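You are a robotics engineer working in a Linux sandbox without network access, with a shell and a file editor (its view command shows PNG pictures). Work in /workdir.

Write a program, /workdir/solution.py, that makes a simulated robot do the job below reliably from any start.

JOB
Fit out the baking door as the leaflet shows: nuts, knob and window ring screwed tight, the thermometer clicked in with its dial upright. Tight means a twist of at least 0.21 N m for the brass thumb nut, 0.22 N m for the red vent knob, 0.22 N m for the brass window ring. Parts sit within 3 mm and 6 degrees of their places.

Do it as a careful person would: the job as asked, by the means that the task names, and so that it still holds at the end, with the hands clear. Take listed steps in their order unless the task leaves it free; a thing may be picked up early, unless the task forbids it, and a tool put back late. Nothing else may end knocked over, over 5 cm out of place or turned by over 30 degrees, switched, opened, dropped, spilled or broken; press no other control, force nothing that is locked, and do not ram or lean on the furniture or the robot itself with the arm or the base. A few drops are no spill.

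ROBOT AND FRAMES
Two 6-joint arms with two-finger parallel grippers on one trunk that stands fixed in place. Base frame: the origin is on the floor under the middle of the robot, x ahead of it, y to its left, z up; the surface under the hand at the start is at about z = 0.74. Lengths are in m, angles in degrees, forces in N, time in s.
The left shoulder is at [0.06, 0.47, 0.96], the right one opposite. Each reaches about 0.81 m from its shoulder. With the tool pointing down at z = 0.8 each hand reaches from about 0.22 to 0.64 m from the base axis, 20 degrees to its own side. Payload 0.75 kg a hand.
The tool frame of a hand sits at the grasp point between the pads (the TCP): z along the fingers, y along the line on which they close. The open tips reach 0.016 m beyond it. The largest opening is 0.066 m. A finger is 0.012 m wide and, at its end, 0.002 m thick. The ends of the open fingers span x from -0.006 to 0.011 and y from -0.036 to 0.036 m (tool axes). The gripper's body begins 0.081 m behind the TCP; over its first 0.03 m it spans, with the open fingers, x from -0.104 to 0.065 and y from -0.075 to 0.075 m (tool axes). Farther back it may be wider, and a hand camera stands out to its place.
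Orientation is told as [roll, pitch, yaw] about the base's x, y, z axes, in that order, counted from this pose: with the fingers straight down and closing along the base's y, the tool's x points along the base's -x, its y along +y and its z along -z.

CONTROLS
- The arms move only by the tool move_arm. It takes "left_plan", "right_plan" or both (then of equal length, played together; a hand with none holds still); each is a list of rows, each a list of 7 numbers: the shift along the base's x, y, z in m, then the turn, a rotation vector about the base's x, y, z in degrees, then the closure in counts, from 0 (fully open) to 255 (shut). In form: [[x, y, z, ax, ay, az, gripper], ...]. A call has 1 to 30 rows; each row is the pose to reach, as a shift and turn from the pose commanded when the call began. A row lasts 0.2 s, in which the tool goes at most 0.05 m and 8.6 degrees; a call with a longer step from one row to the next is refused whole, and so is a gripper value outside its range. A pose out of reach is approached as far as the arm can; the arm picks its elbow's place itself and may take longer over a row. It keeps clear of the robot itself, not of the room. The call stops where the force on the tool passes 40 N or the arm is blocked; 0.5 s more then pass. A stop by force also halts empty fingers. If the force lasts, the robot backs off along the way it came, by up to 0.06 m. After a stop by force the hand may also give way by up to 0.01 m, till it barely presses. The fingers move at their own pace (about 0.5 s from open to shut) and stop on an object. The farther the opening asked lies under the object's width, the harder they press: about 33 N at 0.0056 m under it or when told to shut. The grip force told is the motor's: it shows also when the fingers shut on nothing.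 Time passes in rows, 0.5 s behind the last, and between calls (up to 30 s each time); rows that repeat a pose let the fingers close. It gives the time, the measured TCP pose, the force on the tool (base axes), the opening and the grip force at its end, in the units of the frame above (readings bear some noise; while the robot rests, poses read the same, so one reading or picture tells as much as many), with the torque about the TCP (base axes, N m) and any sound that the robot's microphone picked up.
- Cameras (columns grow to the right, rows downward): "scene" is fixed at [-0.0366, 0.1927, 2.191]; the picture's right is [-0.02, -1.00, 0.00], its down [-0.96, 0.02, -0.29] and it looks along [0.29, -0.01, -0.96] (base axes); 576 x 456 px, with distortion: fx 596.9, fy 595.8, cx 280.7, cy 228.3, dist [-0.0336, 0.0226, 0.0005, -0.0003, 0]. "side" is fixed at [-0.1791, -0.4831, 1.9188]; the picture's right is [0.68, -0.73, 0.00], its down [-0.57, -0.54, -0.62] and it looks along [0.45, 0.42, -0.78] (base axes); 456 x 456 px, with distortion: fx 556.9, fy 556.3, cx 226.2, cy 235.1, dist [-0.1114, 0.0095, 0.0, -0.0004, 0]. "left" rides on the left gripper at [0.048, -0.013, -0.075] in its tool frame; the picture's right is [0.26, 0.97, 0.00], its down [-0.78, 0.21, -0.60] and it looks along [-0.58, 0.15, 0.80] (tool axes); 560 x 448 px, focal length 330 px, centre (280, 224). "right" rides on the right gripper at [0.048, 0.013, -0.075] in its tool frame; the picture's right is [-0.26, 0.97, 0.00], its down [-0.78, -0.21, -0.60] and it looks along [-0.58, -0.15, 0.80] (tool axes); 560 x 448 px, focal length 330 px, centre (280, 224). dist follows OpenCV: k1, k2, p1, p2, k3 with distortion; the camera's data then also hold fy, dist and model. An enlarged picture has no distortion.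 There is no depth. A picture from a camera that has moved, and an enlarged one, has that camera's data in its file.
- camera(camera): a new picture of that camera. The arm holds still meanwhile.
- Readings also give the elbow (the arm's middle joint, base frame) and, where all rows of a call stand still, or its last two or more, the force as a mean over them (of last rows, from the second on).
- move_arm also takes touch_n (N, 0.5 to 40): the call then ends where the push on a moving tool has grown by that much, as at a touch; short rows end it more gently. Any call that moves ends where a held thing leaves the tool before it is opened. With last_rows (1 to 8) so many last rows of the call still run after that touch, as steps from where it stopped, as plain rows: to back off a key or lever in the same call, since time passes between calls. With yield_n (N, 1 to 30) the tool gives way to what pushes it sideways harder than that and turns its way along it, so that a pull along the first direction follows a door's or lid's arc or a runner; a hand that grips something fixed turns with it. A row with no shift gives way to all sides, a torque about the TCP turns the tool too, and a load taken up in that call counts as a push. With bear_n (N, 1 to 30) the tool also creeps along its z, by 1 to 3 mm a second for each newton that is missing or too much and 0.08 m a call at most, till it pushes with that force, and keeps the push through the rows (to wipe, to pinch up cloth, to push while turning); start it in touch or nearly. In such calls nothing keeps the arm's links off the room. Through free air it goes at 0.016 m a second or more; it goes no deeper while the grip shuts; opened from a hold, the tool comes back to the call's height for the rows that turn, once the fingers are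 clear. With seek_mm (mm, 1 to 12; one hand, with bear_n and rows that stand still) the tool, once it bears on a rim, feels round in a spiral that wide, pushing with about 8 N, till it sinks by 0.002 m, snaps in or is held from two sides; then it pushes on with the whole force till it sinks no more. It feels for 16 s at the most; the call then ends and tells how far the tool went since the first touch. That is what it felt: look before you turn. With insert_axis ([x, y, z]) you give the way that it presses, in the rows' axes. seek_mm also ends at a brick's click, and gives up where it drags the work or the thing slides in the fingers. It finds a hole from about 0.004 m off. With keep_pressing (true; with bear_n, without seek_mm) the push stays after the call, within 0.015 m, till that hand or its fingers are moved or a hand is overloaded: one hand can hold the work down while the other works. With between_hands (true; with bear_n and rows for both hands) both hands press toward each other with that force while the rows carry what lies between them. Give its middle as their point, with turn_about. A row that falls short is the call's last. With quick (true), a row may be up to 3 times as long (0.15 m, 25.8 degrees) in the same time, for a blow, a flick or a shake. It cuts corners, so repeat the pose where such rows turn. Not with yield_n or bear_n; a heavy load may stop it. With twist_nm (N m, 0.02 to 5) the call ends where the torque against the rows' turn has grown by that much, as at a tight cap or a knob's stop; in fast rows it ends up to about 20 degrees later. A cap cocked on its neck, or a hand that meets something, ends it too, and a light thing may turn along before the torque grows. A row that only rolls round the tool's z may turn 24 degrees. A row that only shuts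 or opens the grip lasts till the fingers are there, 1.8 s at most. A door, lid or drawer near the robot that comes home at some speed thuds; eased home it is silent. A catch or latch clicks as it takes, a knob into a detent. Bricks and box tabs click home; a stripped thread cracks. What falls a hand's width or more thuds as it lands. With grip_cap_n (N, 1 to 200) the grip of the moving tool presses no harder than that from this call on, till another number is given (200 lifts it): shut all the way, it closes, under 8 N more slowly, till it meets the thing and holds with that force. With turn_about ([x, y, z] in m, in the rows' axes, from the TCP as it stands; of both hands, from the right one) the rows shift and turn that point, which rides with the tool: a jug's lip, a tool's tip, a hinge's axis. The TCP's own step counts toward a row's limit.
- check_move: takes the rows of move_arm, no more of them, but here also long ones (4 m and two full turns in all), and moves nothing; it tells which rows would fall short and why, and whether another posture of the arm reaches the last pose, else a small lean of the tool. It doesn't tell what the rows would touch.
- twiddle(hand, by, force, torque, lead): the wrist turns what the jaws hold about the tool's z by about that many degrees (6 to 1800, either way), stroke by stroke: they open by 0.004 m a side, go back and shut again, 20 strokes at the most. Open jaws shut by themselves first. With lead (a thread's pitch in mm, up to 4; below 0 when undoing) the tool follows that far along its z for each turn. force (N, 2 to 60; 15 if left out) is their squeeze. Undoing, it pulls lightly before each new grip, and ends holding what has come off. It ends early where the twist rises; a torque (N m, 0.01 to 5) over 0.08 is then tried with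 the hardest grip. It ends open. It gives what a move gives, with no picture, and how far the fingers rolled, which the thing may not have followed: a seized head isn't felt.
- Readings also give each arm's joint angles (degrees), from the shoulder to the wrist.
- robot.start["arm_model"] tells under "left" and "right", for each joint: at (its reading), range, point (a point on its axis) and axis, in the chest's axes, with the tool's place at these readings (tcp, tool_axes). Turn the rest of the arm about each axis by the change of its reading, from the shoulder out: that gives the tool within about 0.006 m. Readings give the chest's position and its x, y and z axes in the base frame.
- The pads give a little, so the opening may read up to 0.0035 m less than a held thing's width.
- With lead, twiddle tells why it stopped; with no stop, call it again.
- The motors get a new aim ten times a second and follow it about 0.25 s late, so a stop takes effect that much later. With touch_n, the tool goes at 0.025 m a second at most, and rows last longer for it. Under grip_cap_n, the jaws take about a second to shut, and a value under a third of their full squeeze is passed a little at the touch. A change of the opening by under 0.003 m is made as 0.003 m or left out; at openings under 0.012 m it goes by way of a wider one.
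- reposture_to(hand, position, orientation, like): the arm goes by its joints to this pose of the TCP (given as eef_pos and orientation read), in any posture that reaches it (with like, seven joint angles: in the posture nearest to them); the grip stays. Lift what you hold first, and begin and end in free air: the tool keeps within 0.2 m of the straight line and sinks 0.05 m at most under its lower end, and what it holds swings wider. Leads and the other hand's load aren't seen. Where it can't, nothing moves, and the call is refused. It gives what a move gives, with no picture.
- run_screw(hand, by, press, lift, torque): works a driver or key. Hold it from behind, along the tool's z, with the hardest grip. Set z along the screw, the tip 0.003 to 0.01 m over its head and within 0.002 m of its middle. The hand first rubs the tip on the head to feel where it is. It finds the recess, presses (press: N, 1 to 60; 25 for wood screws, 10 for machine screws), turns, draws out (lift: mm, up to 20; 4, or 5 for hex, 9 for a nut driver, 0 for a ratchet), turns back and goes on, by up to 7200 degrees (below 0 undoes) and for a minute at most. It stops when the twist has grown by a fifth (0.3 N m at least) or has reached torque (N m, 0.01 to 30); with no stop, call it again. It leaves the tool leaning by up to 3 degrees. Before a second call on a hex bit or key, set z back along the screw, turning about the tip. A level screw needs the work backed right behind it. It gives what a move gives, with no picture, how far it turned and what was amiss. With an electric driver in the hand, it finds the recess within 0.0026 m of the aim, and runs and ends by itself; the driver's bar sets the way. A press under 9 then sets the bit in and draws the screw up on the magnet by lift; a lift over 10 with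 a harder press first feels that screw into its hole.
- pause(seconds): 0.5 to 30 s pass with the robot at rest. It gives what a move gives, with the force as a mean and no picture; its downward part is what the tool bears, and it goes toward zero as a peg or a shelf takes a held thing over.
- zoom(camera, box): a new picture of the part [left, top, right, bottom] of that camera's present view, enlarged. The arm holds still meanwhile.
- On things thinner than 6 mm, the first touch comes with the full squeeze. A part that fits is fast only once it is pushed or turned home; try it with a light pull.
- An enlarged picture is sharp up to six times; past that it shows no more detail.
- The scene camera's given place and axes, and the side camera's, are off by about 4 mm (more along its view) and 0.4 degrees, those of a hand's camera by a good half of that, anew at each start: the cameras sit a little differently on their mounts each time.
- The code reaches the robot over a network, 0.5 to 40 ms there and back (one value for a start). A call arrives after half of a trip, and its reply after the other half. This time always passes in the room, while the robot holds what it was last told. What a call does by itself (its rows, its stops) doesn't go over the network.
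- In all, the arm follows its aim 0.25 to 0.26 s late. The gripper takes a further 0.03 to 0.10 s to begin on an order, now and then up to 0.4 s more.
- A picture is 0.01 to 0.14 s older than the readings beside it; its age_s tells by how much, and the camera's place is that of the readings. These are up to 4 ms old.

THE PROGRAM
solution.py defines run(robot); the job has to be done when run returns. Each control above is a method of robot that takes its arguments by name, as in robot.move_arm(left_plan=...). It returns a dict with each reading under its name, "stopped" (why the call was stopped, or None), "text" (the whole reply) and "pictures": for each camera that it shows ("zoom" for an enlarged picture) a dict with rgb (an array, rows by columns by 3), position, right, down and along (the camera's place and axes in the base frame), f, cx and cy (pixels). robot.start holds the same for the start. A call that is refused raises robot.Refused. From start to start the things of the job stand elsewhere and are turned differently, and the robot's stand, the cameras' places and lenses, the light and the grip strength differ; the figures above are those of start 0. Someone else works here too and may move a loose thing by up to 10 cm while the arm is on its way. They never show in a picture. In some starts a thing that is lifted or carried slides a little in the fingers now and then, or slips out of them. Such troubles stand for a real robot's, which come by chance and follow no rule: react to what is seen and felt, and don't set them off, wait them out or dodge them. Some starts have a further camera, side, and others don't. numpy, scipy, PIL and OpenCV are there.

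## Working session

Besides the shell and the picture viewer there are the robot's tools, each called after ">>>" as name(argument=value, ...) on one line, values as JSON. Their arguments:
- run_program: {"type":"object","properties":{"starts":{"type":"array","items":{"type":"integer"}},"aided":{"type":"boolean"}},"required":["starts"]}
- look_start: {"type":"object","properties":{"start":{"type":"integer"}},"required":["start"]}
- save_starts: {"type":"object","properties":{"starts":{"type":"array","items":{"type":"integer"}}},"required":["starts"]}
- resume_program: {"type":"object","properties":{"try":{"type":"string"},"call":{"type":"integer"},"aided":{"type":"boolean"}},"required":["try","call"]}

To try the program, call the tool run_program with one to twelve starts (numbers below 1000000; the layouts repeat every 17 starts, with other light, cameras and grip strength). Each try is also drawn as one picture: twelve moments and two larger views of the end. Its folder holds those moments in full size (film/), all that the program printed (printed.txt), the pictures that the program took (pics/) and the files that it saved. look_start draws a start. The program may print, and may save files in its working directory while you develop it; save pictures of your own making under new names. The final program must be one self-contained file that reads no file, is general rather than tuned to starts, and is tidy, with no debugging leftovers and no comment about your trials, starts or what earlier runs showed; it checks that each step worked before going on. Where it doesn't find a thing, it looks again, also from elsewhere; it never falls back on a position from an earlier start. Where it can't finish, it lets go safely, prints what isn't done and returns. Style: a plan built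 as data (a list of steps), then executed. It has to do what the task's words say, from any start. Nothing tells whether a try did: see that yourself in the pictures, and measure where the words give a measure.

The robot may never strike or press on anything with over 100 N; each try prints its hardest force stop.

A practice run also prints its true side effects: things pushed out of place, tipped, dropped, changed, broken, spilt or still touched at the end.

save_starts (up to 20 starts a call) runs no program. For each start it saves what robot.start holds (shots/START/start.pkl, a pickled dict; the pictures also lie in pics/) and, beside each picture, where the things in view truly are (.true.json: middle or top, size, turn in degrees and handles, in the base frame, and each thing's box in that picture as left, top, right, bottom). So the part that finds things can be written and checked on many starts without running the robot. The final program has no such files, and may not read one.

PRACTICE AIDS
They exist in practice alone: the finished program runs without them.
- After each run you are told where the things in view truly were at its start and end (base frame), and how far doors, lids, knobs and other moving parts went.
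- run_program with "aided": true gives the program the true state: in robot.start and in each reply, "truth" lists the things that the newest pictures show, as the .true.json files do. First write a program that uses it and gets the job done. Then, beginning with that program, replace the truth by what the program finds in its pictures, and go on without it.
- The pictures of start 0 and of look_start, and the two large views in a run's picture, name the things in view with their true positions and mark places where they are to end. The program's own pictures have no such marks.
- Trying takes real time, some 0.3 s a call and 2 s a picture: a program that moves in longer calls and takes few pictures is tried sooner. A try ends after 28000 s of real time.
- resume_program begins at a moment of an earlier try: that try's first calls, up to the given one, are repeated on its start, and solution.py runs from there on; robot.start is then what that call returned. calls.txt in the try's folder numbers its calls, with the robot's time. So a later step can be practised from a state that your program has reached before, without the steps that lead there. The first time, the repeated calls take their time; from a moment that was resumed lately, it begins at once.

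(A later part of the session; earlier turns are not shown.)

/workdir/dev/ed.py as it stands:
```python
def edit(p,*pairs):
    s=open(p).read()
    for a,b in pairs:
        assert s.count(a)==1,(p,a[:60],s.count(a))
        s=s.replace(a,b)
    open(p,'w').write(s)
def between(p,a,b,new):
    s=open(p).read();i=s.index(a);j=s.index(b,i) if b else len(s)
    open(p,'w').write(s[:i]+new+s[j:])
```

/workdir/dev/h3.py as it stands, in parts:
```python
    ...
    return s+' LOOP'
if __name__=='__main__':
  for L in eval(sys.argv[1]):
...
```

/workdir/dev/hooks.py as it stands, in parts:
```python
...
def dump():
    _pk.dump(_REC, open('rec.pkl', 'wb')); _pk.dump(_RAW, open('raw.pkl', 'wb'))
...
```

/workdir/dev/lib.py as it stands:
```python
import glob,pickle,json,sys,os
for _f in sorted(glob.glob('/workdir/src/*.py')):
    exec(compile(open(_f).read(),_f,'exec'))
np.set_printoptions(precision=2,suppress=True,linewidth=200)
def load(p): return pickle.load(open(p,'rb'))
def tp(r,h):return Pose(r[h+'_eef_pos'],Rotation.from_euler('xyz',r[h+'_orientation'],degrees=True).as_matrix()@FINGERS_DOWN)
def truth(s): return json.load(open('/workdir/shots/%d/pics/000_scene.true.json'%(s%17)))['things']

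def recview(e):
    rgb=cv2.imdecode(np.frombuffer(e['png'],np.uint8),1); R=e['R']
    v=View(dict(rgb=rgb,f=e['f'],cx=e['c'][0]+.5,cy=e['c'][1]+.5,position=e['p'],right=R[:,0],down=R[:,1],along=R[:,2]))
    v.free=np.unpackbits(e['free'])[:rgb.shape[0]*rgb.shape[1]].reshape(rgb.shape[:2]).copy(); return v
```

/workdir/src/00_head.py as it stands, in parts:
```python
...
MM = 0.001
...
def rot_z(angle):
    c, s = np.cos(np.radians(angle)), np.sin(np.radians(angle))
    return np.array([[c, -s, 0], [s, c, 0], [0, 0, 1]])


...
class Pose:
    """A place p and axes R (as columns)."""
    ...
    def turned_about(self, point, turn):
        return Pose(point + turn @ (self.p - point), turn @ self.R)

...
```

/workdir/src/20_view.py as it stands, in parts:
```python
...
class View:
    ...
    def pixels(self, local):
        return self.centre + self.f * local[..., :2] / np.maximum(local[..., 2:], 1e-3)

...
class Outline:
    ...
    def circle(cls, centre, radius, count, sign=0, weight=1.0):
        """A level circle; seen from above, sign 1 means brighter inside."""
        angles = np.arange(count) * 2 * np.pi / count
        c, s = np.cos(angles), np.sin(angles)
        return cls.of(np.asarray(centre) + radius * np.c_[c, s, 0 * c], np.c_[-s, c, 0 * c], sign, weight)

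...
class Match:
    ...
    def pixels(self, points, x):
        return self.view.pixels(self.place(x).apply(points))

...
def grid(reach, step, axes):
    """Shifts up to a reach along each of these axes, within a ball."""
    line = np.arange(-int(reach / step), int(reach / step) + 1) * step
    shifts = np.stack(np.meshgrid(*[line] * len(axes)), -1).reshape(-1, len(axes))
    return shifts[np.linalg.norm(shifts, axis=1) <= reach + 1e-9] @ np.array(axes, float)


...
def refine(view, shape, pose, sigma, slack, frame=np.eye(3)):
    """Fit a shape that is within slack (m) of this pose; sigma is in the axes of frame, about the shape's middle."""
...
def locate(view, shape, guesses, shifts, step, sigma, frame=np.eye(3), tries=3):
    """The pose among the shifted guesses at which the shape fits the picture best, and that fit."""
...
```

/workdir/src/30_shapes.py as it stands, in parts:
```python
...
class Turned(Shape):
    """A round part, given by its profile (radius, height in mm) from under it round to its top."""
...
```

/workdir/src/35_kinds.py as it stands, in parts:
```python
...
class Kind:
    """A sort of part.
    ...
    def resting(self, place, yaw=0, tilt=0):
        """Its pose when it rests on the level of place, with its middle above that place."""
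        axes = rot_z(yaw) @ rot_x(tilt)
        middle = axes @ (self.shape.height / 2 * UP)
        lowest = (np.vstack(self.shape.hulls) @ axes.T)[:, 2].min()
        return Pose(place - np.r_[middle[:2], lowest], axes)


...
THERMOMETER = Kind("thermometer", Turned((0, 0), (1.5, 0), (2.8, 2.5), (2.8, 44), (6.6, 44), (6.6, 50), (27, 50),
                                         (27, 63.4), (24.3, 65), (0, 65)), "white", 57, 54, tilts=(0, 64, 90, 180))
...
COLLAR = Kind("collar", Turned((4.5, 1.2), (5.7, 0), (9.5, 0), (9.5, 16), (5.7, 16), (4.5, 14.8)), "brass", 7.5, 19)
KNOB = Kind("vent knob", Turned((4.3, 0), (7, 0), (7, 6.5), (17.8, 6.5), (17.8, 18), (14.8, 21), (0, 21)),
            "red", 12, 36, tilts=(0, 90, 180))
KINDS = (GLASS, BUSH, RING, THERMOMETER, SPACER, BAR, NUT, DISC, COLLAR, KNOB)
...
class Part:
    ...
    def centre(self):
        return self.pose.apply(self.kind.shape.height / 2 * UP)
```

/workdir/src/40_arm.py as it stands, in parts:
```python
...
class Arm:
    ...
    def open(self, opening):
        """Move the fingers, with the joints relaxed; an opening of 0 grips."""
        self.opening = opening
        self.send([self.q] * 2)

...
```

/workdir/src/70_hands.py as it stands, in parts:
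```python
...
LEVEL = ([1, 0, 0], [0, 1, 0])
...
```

View /tmp/n1.png

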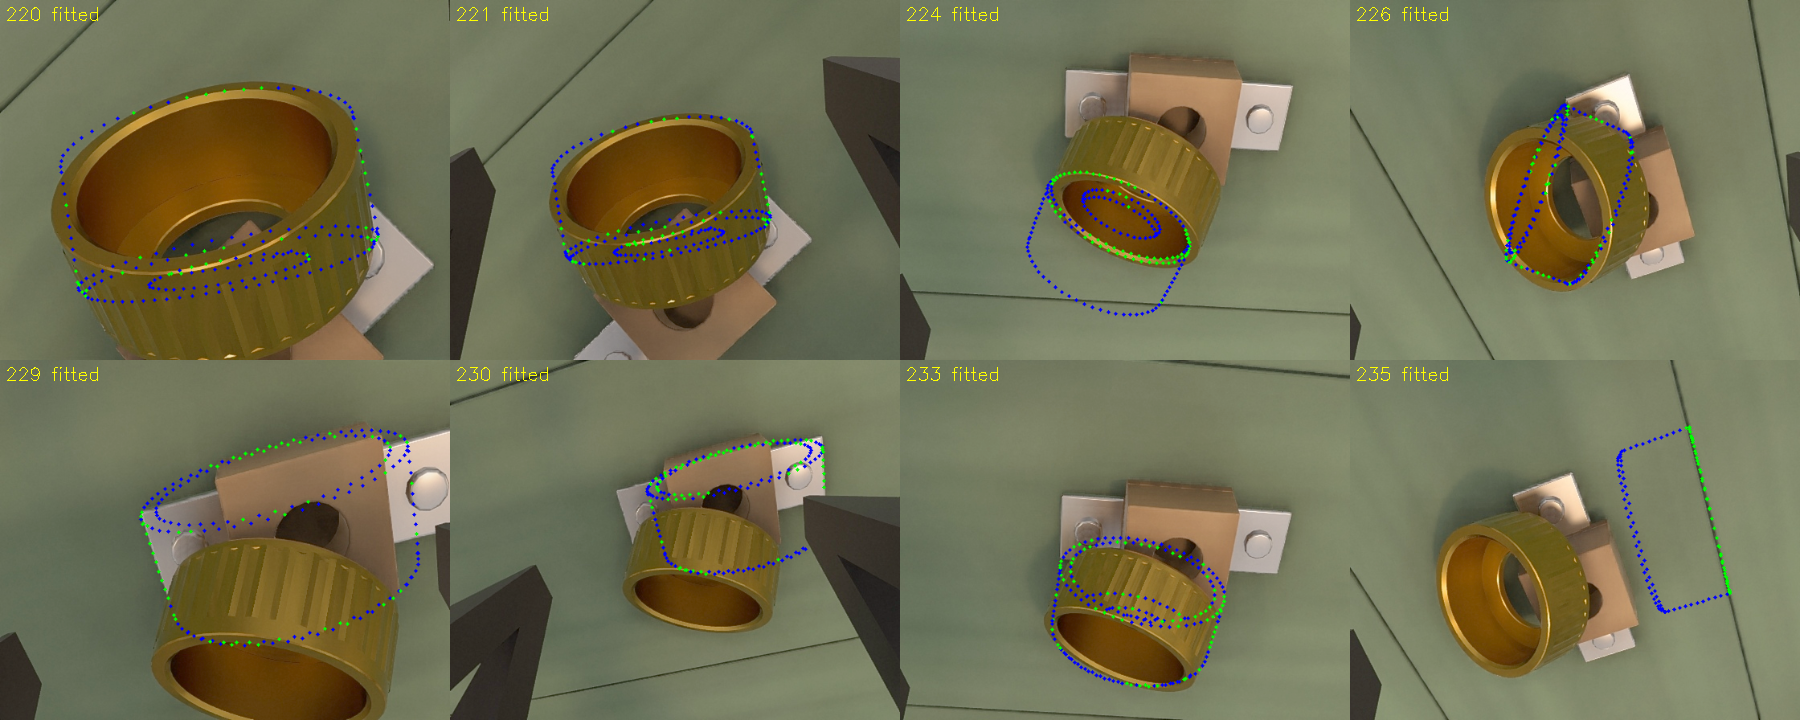

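```bash
cd /workdir; cat src/00_head.py src/10_chain.py src/50_scan.py; python3 - <<'E'
import pickle
R=pickle.load(open('/workdir/runs/018_start82/raw.pkl','rb'))
for n,name,k,r,t in R:
    if n in(175,176,177,182,183,210,211): print(n,name,r['left_joint angles'],t[:300].replace('\n',' | '), [l for l in t.split('\n') if 'reach' in l or 'short' in l])
s=pickle.load(open('/workdir/shots/0/start.pkl','rb'))
print([(j['range']) for j in s['arm_model']['left']['joints']] if 'joints' in s['arm_model']['left'] else s['arm_model']['left'])
E
```

```text
"""Fit out the baking door as its leaflet shows.

Places are kept in the base frame as it is pinned to the door: the fixed camera finds the door and
the loose parts, each arm is then calibrated against the door through its hand camera, and every
grasp and every fit is aimed and checked by matching the parts' outlines to that camera's pictures.
Lengths are in metres, angles in degrees.
"""
from copy import copy
from dataclasses import dataclass, replace

import cv2
import numpy as np
from scipy.optimize import least_squares, linear_sum_assignment
from scipy.spatial.transform import Rotation

MM = 0.001
UP = np.array([0.0, 0.0, 1.0])


class Trouble(Exception):
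    """A step did not come out as it should; it may be tried again."""


# ---------------------------------------------------------------------------------- geometry

def rot_x(angle):
    c, s = np.cos(np.radians(angle)), np.sin(np.radians(angle))
    return np.array([[1, 0, 0], [0, c, -s], [0, s, c]])


def rot_y(angle):
    c, s = np.cos(np.radians(angle)), np.sin(np.radians(angle))
    return np.array([[c, 0, s], [0, 1, 0], [-s, 0, c]])


def rot_z(angle):
    c, s = np.cos(np.radians(angle)), np.sin(np.radians(angle))
    return np.array([[c, -s, 0], [s, c, 0], [0, 0, 1]])


def rot_vec(vector):
    return cv2.Rodrigues(np.radians(np.asarray(vector, float)))[0]


def turn_of(matrix):
    return Rotation.from_matrix(matrix).as_rotvec(degrees=True)


def norm(vector):
    return float(np.linalg.norm(vector))


def unit(vector):
    return np.asarray(vector, float) / norm(vector)


def wrap(angle, period=360):
    return (angle + period / 2) % period - period / 2


def heading(vector):
    return float(np.degrees(np.arctan2(vector[1], vector[0])))


def angle_between(a, b):
    return float(np.degrees(np.arccos(np.clip(unit(a) @ unit(b), -1, 1))))


class Pose:
    """A place p and axes R (as columns)."""

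    def __init__(self, p=(0, 0, 0), R=None):
        self.p = np.array(p, float)
        self.R = np.eye(3) if R is None else np.array(R, float)

    def __matmul__(self, other):
        return Pose(self.p + self.R @ other.p, self.R @ other.R)

    def inverse(self):
        return Pose(-self.R.T @ self.p, self.R.T)

    def apply(self, points):
        return np.asarray(points, float) @ self.R.T + self.p

    def local(self, points):
        return (np.asarray(points, float) - self.p) @ self.R

    def shifted(self, shift):
        return Pose(self.p + shift, self.R)

    def raised(self, height):
        return Pose(self.p + height * UP, self.R)

    def nudged(self, x):
        """Shifted by x[:3] (mm) and turned about its own place by x[3:6], in the outer axes."""
        return Pose(self.p + MM * np.asarray(x[:3]), rot_vec(x[3:6]) @ self.R)

    def turned_about(self, point, turn):
        return Pose(point + turn @ (self.p - point), turn @ self.R)

    def offset_from(self, other):
        """The x for which other.nudged(x) is this pose."""
        return np.r_[(self.p - other.p) / MM, turn_of(self.R @ other.R.T)]

    @property
    def yaw(self):
        return heading(self.R[:, 0])

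    @property
    def tilt(self):
        return angle_between(self.R[:, 2], UP)


FINGERS_DOWN = np.diag([-1.0, 1.0, -1.0])


def tool_axes(yaw, lean=0):
    """The hand faces yaw; with lean its fingers point forward as well as down."""
    return rot_z(yaw) @ rot_y(-lean) @ FINGERS_DOWN



# ---------------------------------------------------------------------------------- the arms' geometry

JOINT_LOW = np.array([-150, -70, 33, -148, 8, -166])
JOINT_HIGH = np.array([150, 69.3, 160, 148, 116, 166])


def levers(q):
    """How far the upper arm, the forearm and the hand stand out from upright, from -1 to 1."""
    upper, fore, pitch, roll = np.radians([q[1] + 11.3, q[1] + q[2], q[4], q[3]])
    return np.sin(upper), np.sin(fore), np.sin(pitch) * np.cos(fore) + np.cos(pitch) * np.cos(roll) * np.sin(fore)


class Chain:
    """An arm's kinematics, as read or, with errors, as it truly stands.

    The errors are: six joint offsets, the base's shift and tilt, two link lengths (mm) and the
    sag of shoulder, elbow and wrist.
    """
    SIGMA = np.array([2, 2, 2, 4, 4, 4, 8, 8, 8, 0.5, 0.5, 1.5, 1.5, 0.5, 0.5, 0.5])
    HAND = 0.1997

    def __init__(self, shoulder, errors=np.zeros(len(SIGMA))):
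        self.shoulder, self.offsets, self.sags = shoulder, errors[:6], errors[13:16]
        self.base = Pose(shoulder).nudged(np.r_[errors[6:11], 0])
        self.upper = np.array([0.06, 0, 0.3 + errors[11] * MM])
        self.fore = 0.3 + errors[12] * MM

    def slack(self, q):
        """True minus read joint angles."""
        upper, fore, hand = levers(q)
        shoulder, elbow, wrist = self.sags * [1.2 * upper + 0.7 * fore - 1.4, fore - 0.8, hand]
        return self.offsets + [0, shoulder, elbow, 0, wrist, 0]

    def links(self, q):
        """The elbow, the wrist and the tool's pose at these joint readings."""
        q = q + self.slack(q)
        R = self.base.R @ rot_z(q[0]) @ rot_y(q[1])
        elbow = self.base.p + R @ self.upper
        R = R @ rot_y(q[2])
        wrist = elbow + self.fore * R[:, 2]
        R = R @ rot_z(q[3]) @ rot_y(q[4]) @ rot_z(q[5])
        return elbow, wrist, Pose(wrist + self.HAND * R[:, 2], R)

    def tool(self, q):
        return self.links(q)[2]

    def joints(self, tool):
        """The joint readings at which the tool has this pose, or None beyond the arm's length."""
        wrist = self.base.local(tool.p - self.HAND * tool.R[:, 2])
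        upper, crank = norm(self.upper), np.arctan2(self.upper[0], self.upper[2])
        cosine = (wrist @ wrist - upper ** 2 - self.fore ** 2) / (2 * upper * self.fore)
        if abs(cosine) > 1:
            return None
        bend = np.arccos(cosine)
        pitch = (np.arctan2(norm(wrist[:2]), wrist[2])
                 - np.arctan2(self.fore * np.sin(bend), upper + self.fore * cosine))
        q = np.array([heading(wrist), np.degrees(pitch - crank), np.degrees(bend + crank), 0, 0, 0])
        M = (self.base.R @ rot_z(q[0]) @ rot_y(q[1] + q[2])).T @ tool.R
        q[3:] = np.degrees([np.arctan2(M[1, 2], M[0, 2]), np.arccos(np.clip(M[2, 2], -1, 1)),
                            np.arctan2(M[2, 1], -M[2, 0])])
        return wrap(q - self.slack(q - self.offsets))

    def leeway(self, tool):
        """By how many degrees the nearest joint stays off its limit; below 0 if out of reach."""
        q = self.joints(tool)
        if q is None:
            return -99.0
        return float(min((q - JOINT_LOW).min(), (JOINT_HIGH - q).min(), JOINT_HIGH[1] - q[1] - self.slack(q)[1]))


# ---------------------------------------------------------------------------------- the bench from above

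CELL, TILE = 0.8 * MM, 460


def from_above(eye, far_left, rows, columns, picture_of):
    """The bench as a camera at eye would see it if it looked straight down, pieced together from tiles.

    picture_of gives a view that shows these four corners of a tile, or None.
    """
    cy, cx = (far_left - eye[:2]) / CELL
    picture = dict(rgb=np.zeros((rows * TILE, columns * TILE, 3), np.uint8), f=(eye[2] - TABLE) / CELL, cx=cx, cy=cy,
                   position=eye, right=[0, -1, 0], down=[-1, 0, 0], along=-UP)
    plan = View(picture)
    corners = np.float32([(0, 0), (TILE, 0), (TILE, TILE), (0, TILE)])
    for row, column in np.ndindex(rows, columns):
        points = np.array([plan.on_level(pixel, TABLE) for pixel in corners + TILE * np.array([column, row])])
        tile = picture_of(points)
        if tile:
            warp = cv2.getPerspectiveTransform(np.float32(tile.project(points)), corners)
            picture["rgb"][row * TILE:(row + 1) * TILE, column * TILE:(column + 1) * TILE] = cv2.warpPerspective(
                tile.rgb, warp, (TILE, TILE), flags=cv2.INTER_CUBIC)
    return View(picture)


def overview(robot):
    """The whole bench, from enlarged pictures of the fixed camera."""
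    def enlarged(points):
        pixels = scene.project(points)
        box = np.r_[np.maximum(pixels.min(0) - 3, 0), np.minimum(pixels.max(0) + 3, scene.size)]
        if (box[2:] - box[:2]).min() > 20:
            return View(robot.zoom(camera="scene", box=box.tolist())["pictures"]["zoom"])

    scene = View(robot.start["pictures"]["scene"])
    return from_above(scene.pose.p, np.array([0.88, 0.82]), 2, 4, enlarged)


def close_up(arm, middle):
    """The piece of bench round this place, from the hand camera."""
    view = arm.look()
    return from_above(view.pose.p, middle[:2] + TILE * CELL / 2, 1, 1, lambda points: view)


class Survey:
    """Finds things in an overview by their colour and silhouette.

    A colour is given by samples: the logarithms of red and blue against green and of the
    brightness, each relative to the bench's own.
    """
    COLOURS = {"bench": [(0, 0, 0), (0, 0, -0.5), (0.02, -0.05, -0.25), (-0.03, 0.03, -0.3)],
               "teal": [(-0.03, 0.15, 0.27), (0.02, 0.2, 0.1)],
               "white": [(0.2, 0.19, 0.62), (0.15, 0.24, 0.4), (0.13, 0.08, 0), (0.15, 0.2, 0), (0.12, 0.08, -0.35)],
               "brass": [(0.41, -0.8, 0.25), (0.25, -0.7, -0.4), (0.36, -0.5, 0.2), (0.15, -0.4, -0.4)],
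               "wood": [(0.5, -0.19, 0.04), (0.42, -0.22, -0.5), (0.42, -0.12, 0.3)],
               "red": [(0.93, 0.16, -0.45), (0.7, 0.1, -0.1)],
               "iron": [(0.25, 0.2, -0.52)]}

    def __init__(self, plan):
        self.plan = plan
        small = cv2.resize(plan.smooth, None, fx=0.5, fy=0.5, interpolation=cv2.INTER_AREA) + 2
        green = (small[..., 1] > 1.05 * small[..., 0]) & (small[..., 1] > 1.2 * small[..., 2])
        ratios = np.log(small / np.median(small[green], axis=0))
        tones = ratios[..., [0, 2, 1]] - ratios[..., 1:2] * np.float32([1, 1, 0])
        weights = np.float32([1, 1, 0.05])
        gaps = np.array([np.min([(tones - np.float32(sample)) ** 2 @ weights for sample in samples], 0)
                         for samples in self.COLOURS.values()])
        self.masks = {name: np.uint8(gaps.argmin(0) == k) for k, name in enumerate(self.COLOURS)}
        bench = cv2.morphologyEx(self.masks["bench"], cv2.MORPH_OPEN, np.ones((15, 15)))
        cv2.fillConvexPoly(bench, cv2.convexHull(cv2.findNonZero(bench)), 1)
        self.masks["any"] = 1 - self.masks["bench"]
        for mask in self.masks.values():
            mask *= bench

    def draw(self, image, hulls, value, corner=0, margin=0):
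        for hull in hulls:
            outline = cv2.convexHull(np.int32(8 * ((self.plan.project(hull) - 0.5) / 2 - corner)))
            cv2.fillConvexPoly(image, outline, value, shift=3)
            if margin:
                cv2.polylines(image, [outline], True, value, 2 * margin, shift=3)
        return image

    def ignore(self, hulls, colours=None, margin=2):
        for colour in colours or self.masks:
            self.draw(self.masks[colour], hulls, 0, margin=margin)

    def blobs(self, colour, least, most):
        """The middle (a pixel of the overview), the reach and the filled picture of each patch of about this area."""
        mask = cv2.morphologyEx(self.masks[colour], cv2.MORPH_OPEN, np.ones((2, 2)))
        for contour in cv2.findContours(mask, cv2.RETR_EXTERNAL, cv2.CHAIN_APPROX_SIMPLE)[0]:
            if least < cv2.contourArea(contour) * (2 * CELL) ** 2 < most:
                middle, reach = cv2.minEnclosingCircle(contour)
                yield 2 * np.array(middle), reach, cv2.drawContours(self.masks[colour].copy(), [contour], 0, 1, -1)

    def overlay(self, mask, hulls, pose, reach):
        """Shift the thing to where its silhouette covers the mask best; gives a score up to 1 and that pose."""
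        hulls = [pose.apply(hull) for hull in hulls]
        pixels = self.plan.project(np.vstack(hulls)) / 2
        corner, reach = np.floor(pixels.min(0)) - 5, int(reach)
        size = (pixels.max(0) - corner + 6).astype(int)
        inside = self.draw(np.zeros(size[::-1], np.float32), hulls, 1, corner)
        around = cv2.dilate(inside, np.ones((7, 7))) - cv2.dilate(inside, np.ones((2, 2)))
        window = cv2.warpAffine(mask, np.c_[np.eye(2), reach - corner], tuple(map(int, size + 2 * reach)))
        scores = cv2.matchTemplate(np.float32(window), inside / inside.sum() - around / around.sum(), cv2.TM_CCORR)
        _, score, _, at = cv2.minMaxLoc(scores)
        return score, pose.shifted(np.r_[2 * CELL * (reach - np.array(at[::-1])), 0])

    def find_door(self):
        fits = [self.overlay(mask, DOOR.hulls[:1], Pose(self.plan.on_level(middle, TABLE), rot_z(yaw)), 40)
                for middle, _, mask in self.blobs("iron", 0.05, 0.3) for yaw in range(-90, 91, 5)]
        score, door = max(fits, key=lambda fit: fit[0], default=(0, None))
        if score < 0.5:
            raise Trouble("the door is not to be seen")
        match = Match(self.plan, DOOR.outline, lambda x: self.plan.pose.inverse() @ door.nudged(x),
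                      [10, 10, 0.01, 0.001, 0.001, 3], (14, 9, 5, 3, 2))
        return door.nudged(match.x)

    def find_leaflet(self):
        """The leaflet's hulls, from the two corners on which it stands."""
        solid = cv2.morphologyEx(self.masks["any"], cv2.MORPH_CLOSE, np.ones((3, 3)))
        solid = cv2.morphologyEx(solid, cv2.MORPH_OPEN, np.ones((37, 61)))
        contours = cv2.findContours(solid, cv2.RETR_EXTERNAL, cv2.CHAIN_APPROX_SIMPLE)[0]
        if not contours:
            return []
        edge = np.array([self.plan.on_level(2 * pixel, TABLE) for pixel in max(contours, key=cv2.contourArea)[:, 0]])
        left, right = (edge[(edge @ [-1, side, 0]).argmax()] for side in (0.5, -0.5))
        return [Pose((left + right) / 2, rot_z(heading(left - right) - 90)).apply(hull) for hull in LEAFLET]

    def candidates(self, kind, door):
        """For each patch that may be such a part: how well it fits, and the part."""
        shape = kind.shape
        area = shape.radius ** 2 if isinstance(shape, Turned) else shape.size[0] * shape.size[1] / np.pi
        least = (0.3 if kind is THERMOMETER else 0.8) * area
        for middle, reach, mask in self.blobs(kind.colour, least, 0.004 + 6 * area):
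            level = DOOR.level(door, self.plan.on_level(middle, TABLE + DOOR.TOP))
            place = self.plan.on_level(middle, level + shape.height / 3) - shape.height / 3 * UP
            for tilt in kind.tilts:
                yaws = np.arange(0, kind.period, 4) if kind.period else np.arange(0, 360, 12) if tilt % 180 else [0]
                guesses = [kind.resting(place, yaw, tilt) for yaw in yaws]
                fits = sorted((self.overlay(mask, shape.hulls, guess, 0.6 * reach + 4) for guess in guesses),
                              key=lambda fit: -fit[0])
                for score, pose in fits[:len(fits) if kind is DISC else 3]:
                    if score > 0.4:
                        pose, match = refine(self.plan, shape, pose, [2, 2, 0.01, 0.01, 0.01, 5], 2 * MM)
                        unusual = tilt == 180 or tilt > 0 and kind is not THERMOMETER
                        yield score + 0.6 * match.share - 0.15 * unusual, Part(kind, pose)

    def find_parts(self, wanted, door, plausible=bool):
        """Share out the patches among the wanted kinds, so that all fit as well as may be."""
        found = [(score, part) for kind in dict.fromkeys(wanted) for score, part in self.candidates(kind, door)
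                 if plausible(part)]
        leaders, fits = [], {}
        for score, part in sorted(found, key=lambda candidate: -candidate[0]):
            shared = [k for k, other in enumerate(leaders)
                      if norm(part.centre - other.centre) < max(0.025, min(other.kind.shape.radius + 0.005, 0.05))]
            leaders += [] if shared else [part]
            fits.setdefault((part.kind, shared[0] if shared else len(leaders) - 1), (score, part))
        scores = np.array([[fits.get((kind, k), [0])[0] for k in range(len(leaders) + 1)] for kind in wanted])
        chosen = zip(*linear_sum_assignment(scores.reshape(len(wanted), len(leaders) + 1), maximize=True))
        return [fits[wanted[row], k][1] for row, k in chosen if scores[row, k] > 0.8]
175 move_arm [-27.3, 31.4, 0.0, 142.6, 81.4, 54.6, 162.6]  []
176 move_arm [-27.3, 18.4, 0.0, 145.2, 74.6, 56.9, 175.0] time: 397.6 | left_eef_pos: [0.333, 0.4292, 0.821] | left_orientation: [29.9, -47.4, -104.9] | left_ft_force: [4.9, 1.5, -7.9] | left_torque: [0.29, 0.04, 0.09] | left_grip_width: 0.0524 | left_grip_force: 32.8 | left_joint angles: [-27.3, 18.4, 0.0, 145.2, 74.6, 56.9, 175.0] | left_elbow: [0.1938, 0.5388, 1.2261] |  ['left hand out of reach, approached as far as the arm can: row 4 (row 4: joint 6 at its end (1 is at the shoulder); short by 0.01 m and 0.0 degrees)']
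177 move_arm [-27.3, 14.4, 0.0, 145.6, 71.6, 58.0, 27.6]  []
182 move_arm [-27.1, 10.3, 0.0, 145.0, 69.5, 59.0, -175.5]  []
183 move_arm [-27.0, 10.6, 0.0, 145.1, 69.6, 58.9, -175.6] time: 413.2 | left_eef_pos: [0.3338, 0.4295, 0.8519] | left_orientation: [29.1, -47.3, -104.4] | left_ft_force: [-1.0, 1.5, 3.4] | left_torque: [-0.24, 0.0, -0.13] | left_grip_width: 0.0524 | left_grip_force: 32.6 | left_joint angles: [-27.0, 10.6, 0.0, 145.1, 69.6, 58.9, -175.6] | left_elbow: [0.162, 0.5219, 1.243 ['left hand out of reach, approached as far as the arm can: row 2 (row 2: joint 6 at its end (1 is at the shoulder); short by 0.005 m and 1.0 degrees)']
210 reposture_to [-27.2, 20.0, 0.0, 145.6, 75.5, 56.3, 172.2]  []
211 move_arm [-27.3, 16.7, 0.0, 146.5, 73.7, 57.1, 175.2] time: 448.0 | left_eef_pos: [0.3262, 0.4262, 0.8257] | left_orientation: [30.1, -47.3, -105.9] | left_ft_force: [6.0, 1.4, -7.4] | left_torque: [0.27, 0.06, 0.06] | left_grip_width: 0.0659 | left_grip_force: 0.1 | left_joint angles: [-27.3, 16.7, 0.0, 146.5, 73.7, 57.1, 175.2] | left_elbow: [0.1869, 0.536, 1.2301] |  ['left hand out of reach, approached as far as the arm can: row 2 (row 2: joint 6 at its end (1 is at the shoulder); short by 0.015 m and 0.0 degrees)']
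{'at': [51.49, 14.67, 0.0, 73.79, -0.03, 92.24, 51.38], 'range': [[-175.0, 175.0], [-104.0, 70.0], [0.0, 0.0], [2.0, 178.0], [-175.0, 175.0], [-105.0, 126.0], [-175.0, 175.0]], 'point': [[0.06, 0.47, -0.048], [0.06, 0.47, 0.0], [0.06, 0.47, 0.0], [0.1432, 0.3655, 0.2751], [0.2676, 0.209, 0.2805], [0.3299, 0.1308, 0.2832], [0.3291, 0.1318, 0.1785]], 'axis': [[0.0, 0.0, -1.0], [0.7825, 0.6226, 0.0], [0.0, 0.0, 0.0], [0.7825, 0.6226, 0.0], [-0.6224, 0.7823, -0.027], [0.7825, 0.6226, 0.0005], [0.0072, -0.0098, 0.9999]], 'slides': [False, False, False, False, False, False, False], 'tcp': [0.3285, 0.1327, 0.0835], 'tool_axes': [[-1.0, 0.0012, 0.0064], [0.0013, 1.0, 0.0098], [-0.0064, 0.0098, -0.9999]]}
```

```bash
cd /workdir; export OMP_NUM_THREADS=1; cp -r src /tmp/src_018; python3 - <<'E'
exec(open('dev/ed.py').read())
edit('src/35_kinds.py',('''KNOB = Kind("vent knob", Turned((4.3, 0), (7, 0), (7, 6.5), (17.8, 6.5), (17.8, 18), (14.8, 21), (0, 21)),
            "red", 12, 36, tilts=(0, 90, 180))''','''KNOB = Kind("vent knob", Turned((4.3, 1.2), (5.3, 0), (8.9, 0), (8.9, 5.9), (17.8, 5.9), (17.8, 18), (14.8, 21),
                                (0, 21)), "red", 12, 36, tilts=(0, 90, 180))'''))
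E
cat > /tmp/s2.py <<'E'
exec(open('/workdir/dev/lib.py').read())
import time
K={k.name:k for k in KINDS}
def hyp(view,kind,pose0,reach):
    def fitted(pose,turns,step=MM,free=False):
        tipped = 20 < pose.tilt < 160 or free
        guesses = [pose.turned_about(Part(kind, pose).centre, rot_z(turn)) for turn in (turns if tipped or kind.period else [0])]
        tilting = 6 if free else 2 if tipped or kind is THERMOMETER else 0.3
        return locate(view, kind.shape, guesses, grid(reach, step, LEVEL), step, [5, 5, 4 if free else 1.5, tilting, tilting, 4])
    part=Part(kind,pose0);corners=np.vstack(part.hulls);place=np.r_[part.centre[:2], corners[:, 2].min()]
    out=[('own',)+fitted(pose0,range(-12,13,3))]
    out+=[('rest',)+fitted(kind.resting(place,0,t),range(0,360,6)) for t in kind.tilts]
    if max(o[2].share for o in out)<0.7: out+=[('lean',)+fitted(kind.resting(place,0,t),range(0,360,12),1.5*MM,True) for t in range(15,166,15)]
    return [(h,p.tilt,Part(kind,p).centre,m.share,m.count,m.scatter,p) for h,p,m in out]
runs=sorted(glob.glob('/workdir/runs/018*'))+sorted(glob.glob('/workdir/runs/017*'))+sorted(glob.glob('/workdir/runs/016*'))
res=[]
for i,d in enumerate(runs):
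    if i%2!=int(sys.argv[1]) or not os.path.exists(d+'/rec.pkl'):continue
    seen=set()
    for e in load(d+'/rec.pkl'):
        if e.get('how') not in('sight_loose','fitted') or e['n'] in seen:continue
        seen.add(e['n'])
        if '018_start73' in d and e['n']>275:continue
        t=time.time();kind=K[e['tag']];v=recview(e)
        H=hyp(v,kind,Pose(e['gp'],e['gR']),(16 if v.f>500 else 26)*MM)
        res.append((d[-11:],e['n'],kind.name,[h[:6]+(h[6].p,h[6].R) for h in H],time.time()-t))
    pickle.dump(res,open('/tmp/s2_%s.pkl'%sys.argv[1],'wb'))
E
(timeout 560 python3 /tmp/s2.py 0 & timeout 560 python3 /tmp/s2.py 1; wait); cat > /tmp/s3.py <<'E'
import pickle,numpy as np
R=pickle.load(open('/tmp/s2_0.pkl','rb'))+pickle.load(open('/tmp/s2_1.pkl','rb'));print(len(R),np.mean([r[4] for r in R]),max(r[4] for r in R))
ev=lambda h:h[4]*(h[3]-.4)
f=lambda h:'%s %3.0f %.2f %3d e%3.0f'%(h[0],h[1],h[3],h[4],ev(h))
for d,n,k,H,t in sorted(R,key=lambda r:r[:2]):
    own=H[0];b=max(H[1:],key=ev);alt=[h for h in H[1:] if abs(h[1]-own[1])>10];a=max(alt,key=ev) if alt else own
    if alt and (ev(a)>.6*ev(own) or own[3]<.6): print(d,n,k[:8],'|',f(own),'|',f(a),'|',f(b) if b is not a else '')
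E
python3 /tmp/s3.py
```

```text
302 3.5842116147477108 19.587653398513794
016_start51 239 collar | own   0 0.57  55 e  9 | lean 177 0.66  64 e 17 | lean   3 0.67  65 e 18
016_start53 331 thermome | own  64 0.39  70 e -1 | rest  91 0.73 124 e 41 | 
016_start53 332 thermome | own  64 0.46  84 e  5 | rest  91 0.65 124 e 30 | 
016_start57 83 thermome | own  90 0.58 108 e 20 | rest  65 0.40  73 e -0 | rest  90 0.45  84 e  4
016_start57 193 collar | own   0 0.65  69 e 17 | lean 178 0.66  69 e 18 | 
016_start58 409 collar | own   0 0.61  68 e 14 | lean  12 0.61  65 e 13 | rest   0 0.60  67 e 14
016_start63 55 spacer | own   0 0.06   7 e -2 | lean  90 0.39  41 e -0 | 
016_start63 56 spacer | own   0 0.05   6 e -2 | lean 136 0.03   3 e -1 | 
016_start63 59 spacer | own   0 0.02   3 e -1 | lean 108 0.52  55 e  7 | 
016_start63 61 spacer | own   0 0.03   4 e -1 | lean  30 0.03   4 e -1 | 
016_start63 64 spacer | own   0 0.05   6 e -2 | lean  16 0.08  10 e -3 | rest   0 0.06   7 e -2
016_start63 422 collar | own   0 0.63  67 e 16 | lean 178 0.67  71 e 19 | 
016_start65 220 collar | own   0 0.63  65 e 15 | lean 178 0.74  76 e 26 | lean   2 0.77  79 e 29
017_start68 736 collar | own   0 0.64  65 e 15 | lean 179 0.70  71 e 21 | 
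017_start70 714 collar | own   0 0.55  60 e  9 | lean 109 0.68  56 e 16 | 
017_start72 270 thermome | own  90 0.58 127 e 23 | rest   0 0.14  13 e -3 | lean  91 0.62 138 e 31
017_start72 771 collar | own   0 0.51  56 e  6 | lean 178 0.66  72 e 19 | 
017_start75 372 handle b | own   0 1.00  93 e 56 | rest  89 0.86  75 e 35 | rest   0 1.00  93 e 56
017_start77 51 sight gl | own  90 0.33  14 e -1 | rest   0 0.88  36 e 17 | 
017_start77 52 sight gl | own  90 0.45  19 e  1 | rest   0 0.85  35 e 16 | 
017_start77 56 sight gl | own  90 0.23  22 e -4 | rest   0 0.87  67 e 31 | 
017_start77 58 sight gl | own  90 0.29  31 e -3 | rest   0 0.82  63 e 26 | 
017_start77 61 sight gl | own  89 0.23  21 e -4 | rest   0 0.84  65 e 29 | 
017_start77 877 collar | own   0 0.62  66 e 14 | lean 177 0.59  63 e 12 | lean   2 0.67  72 e 19
017_start78 270 thermome | own  64 0.25  46 e -7 | rest  90 0.59  86 e 16 | 
017_start78 271 thermome | own  64 0.31  56 e -5 | rest  90 0.60 100 e 20 | 
017_start78 274 thermome | own  63 0.33  70 e -5 | rest  90 0.66 147 e 39 | 
017_start78 276 thermome | own  65 0.33  60 e -4 | rest  89 0.65 147 e 36 | 
017_start78 279 thermome | own  64 0.27  60 e -8 | rest  90 0.58 130 e 24 | 
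017_start79 944 collar | own   0 0.65  67 e 17 | lean 178 0.73  74 e 24 | lean   2 0.74  76 e 26
017_start80 821 collar | own   0 0.62  66 e 14 | lean 177 0.58  61 e 11 | rest   0 0.61  65 e 13
017_start82 50 sight gl | own  90 0.34  32 e -2 | rest   0 0.72  52 e 17 | 
017_start82 51 sight gl | own  90 0.32  30 e -2 | rest   0 0.86  62 e 29 | 
017_start82 54 sight gl | own  90 0.41  39 e  0 | rest   0 0.87  67 e 31 | 
017_start82 56 sight gl | own  89 0.38  38 e -1 | rest   0 0.85  66 e 29 | 
017_start82 59 sight gl | own  89 0.36  33 e -1 | rest   0 0.92  71 e 37 | 
017_start82 858 collar | own   0 0.67  69 e 19 | lean 178 0.66  68 e 18 | lean   2 0.75  77 e 27
017_start83 357 thermome | own  89 0.55 121 e 18 | lean 165 0.48  80 e  6 | rest  90 0.59 132 e 26
017_start83 632 handle b | own   0 1.00  95 e 57 | rest  89 0.86  78 e 36 | rest   0 1.00  95 e 57
017_start83 797 thumb nu | own   0 0.41  51 e  0 | rest 180 0.84 133 e 58 | 
017_start83 1291 collar | own   0 0.66  72 e 19 | lean 176 0.59  63 e 12 | rest   0 0.66  72 e 19
017_start88 283 thermome | own  90 0.51  79 e  9 | rest 180 0.46  94 e  5 | lean  91 0.52  85 e 10
017_start88 422 handle b | own   0 1.00  96 e 58 | rest  91 0.86  77 e 35 | rest   0 1.00  96 e 58
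017_start88 760 collar | own   0 0.66  70 e 18 | lean 180 0.62  67 e 15 | rest   0 0.66  70 e 18
018_start68 109 thumb nu | own   0 0.34  44 e -2 | rest 180 0.87 141 e 66 | 
018_start68 191 vent kno | own  90 0.18  29 e -6 | lean 105 0.40  59 e -0 | 
018_start68 192 vent kno | own  90 0.19  30 e -6 | lean  74 0.33  38 e -3 | 
018_start68 230 vent kno | own   0 0.54  52 e  7 | rest 180 0.66 103 e 27 | 
018_start70 102 window r | own   0 0.47 108 e  8 | rest 180 0.70 168 e 50 | 
018_start70 106 window r | own 180 0.54 123 e 17 | lean  13 0.43  88 e  2 | rest 180 0.54 122 e 16
018_start70 127 window r | own  91 0.15  26 e -6 | rest   0 0.08  12 e -4 | 
018_start70 128 window r | own  92 0.21  35 e -7 | lean 103 0.26  47 e -6 | 
018_start70 248 collar | own   0 0.65  60 e 15 | lean 180 0.82  75 e 32 | 
018_start70 278 collar | own  89 0.56  46 e  7 | lean 102 0.44  39 e  1 | rest  90 0.52  43 e  5
018_start73 220 window r | own  91 0.22  41 e -7 | lean 135 0.44  84 e  3 | 
018_start73 221 window r | own  91 0.25  46 e -7 | lean 135 0.46  97 e  6 | 
018_start73 224 window r | own  90 0.48  92 e  7 | lean 138 0.68 130 e 37 | 
018_start73 226 window r | own  89 0.27  50 e -6 | lean 139 0.62 144 e 32 | 
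018_start73 229 window r | own  93 0.33  60 e -4 | lean  78 0.35  48 e -3 | 
018_start73 230 window r | own  92 0.40  72 e  0 | lean 104 0.40  78 e  0 | rest  90 0.44  81 e  3
018_start73 233 window r | own  91 0.42  81 e  2 | lean 104 0.41  75 e  1 | rest  90 0.41  81 e  1
018_start73 235 window r | own  91 0.36  66 e -3 | lean 106 0.43  81 e  3 | 
018_start73 264 window r | own  91 0.18  34 e -7 | lean 138 0.43  92 e  3 | 
018_start73 265 window r | own  89 0.25  46 e -7 | lean 138 0.56 118 e 18 | 
018_start73 268 window r | own  89 0.39  76 e -1 | lean 137 0.52  99 e 12 | 
018_start73 270 window r | own  89 0.31  42 e -4 | lean 138 0.55 128 e 19 | 
018_start73 273 window r | own  89 0.31  56 e -5 | lean 109 0.38  38 e -1 | 
018_start73 274 window r | own  90 0.41  74 e  1 | lean 138 0.64 114 e 27 | 
018_start82 71 bush | own  89 0.55  54 e  8 | lean  60 0.61  42 e  9 | rest  89 0.58  59 e 11
018_start82 104 bush | own   0 0.35  37 e -2 | rest 180 0.70 110 e 33 | 
018_start82 168 thermome | own  90 0.37  38 e -1 | lean 110 0.55  54 e  8 | lean  81 0.61  52 e 11
```

```bash
cd /workdir; export OMP_NUM_THREADS=1; cat > /tmp/m3.py <<'E'
exec(open('/workdir/dev/lib.py').read())
K={k.name:k for k in KINDS}
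RES=pickle.load(open('/tmp/s2_0.pkl','rb'))+pickle.load(open('/tmp/s2_1.pkl','rb'))
_C={}
def get(run,n):
    if run not in _C:_C[run]=load('/workdir/runs/%s/rec.pkl'%run)
    es=[e for e in _C[run] if e['n']==n and e['tag'] in K];e=es[-1];r=[r for r in RES if r[0]==run and r[1]==n]
    if r:
        H=r[0][3];H=[h for h in H if h[0]!='lean' or '018_start73' in run];h=max(H,key=lambda h:h[4]*(h[3]-.4));g=Pose(h[6],h[7])
    else:g=Pose(e['pp'],e['pR'])
    return K[e['tag']],recview(e),g
def tile(v,sh,g,S=440):
    pose,m=refine(v,sh,g,[3,3,2,1,1,1],.7*MM)
    px=m.pixels(m.rows[:,:3],m.x);c=(px.min(0)+px.max(0))/2;h=np.ptp(px,axis=0).max()*.58;s=S/(2*h)
    im=cv2.warpAffine(v.rgb,np.array([[s,0,S/2-s*c[0]],[0,s,S/2-s*c[1]]]),(S,S),flags=cv2.INTER_CUBIC);im=np.uint8(255*(im/255)**.7)
    for q,gd in zip((px-c)*s+S/2,m.good):cv2.circle(im,tuple(int(x) for x in q),2,(0,255,0) if gd else (255,0,0),-1)
    cv2.putText(im,'%.2f'%m.share,(5,20),0,.6,(255,255,0),1);return im
def sheet(ims):
    while len(ims)%4:ims.append(ims[0]*0)
    cv2.imwrite('/tmp/n1.png',np.vstack([np.hstack(ims[i:i+4]) for i in range(0,len(ims),4)])[...,::-1])
if __name__=='__main__' and len(sys.argv)>1:
    sheet([tile(v,k.shape,g) for k,v,g in (get(*a) for a in eval(sys.argv[1]))])
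E
python3 /tmp/m3.py "[('017_start70',714),('017_start72',771),('018_start70',278),('018_start70',248),('018_start70',102),('018_start70',106),('018_start73',226),('018_start82',108),('017_start78',274),('017_start88',283),('017_start83',357),('018_start82',131)]"
```

```text
(no output)
```

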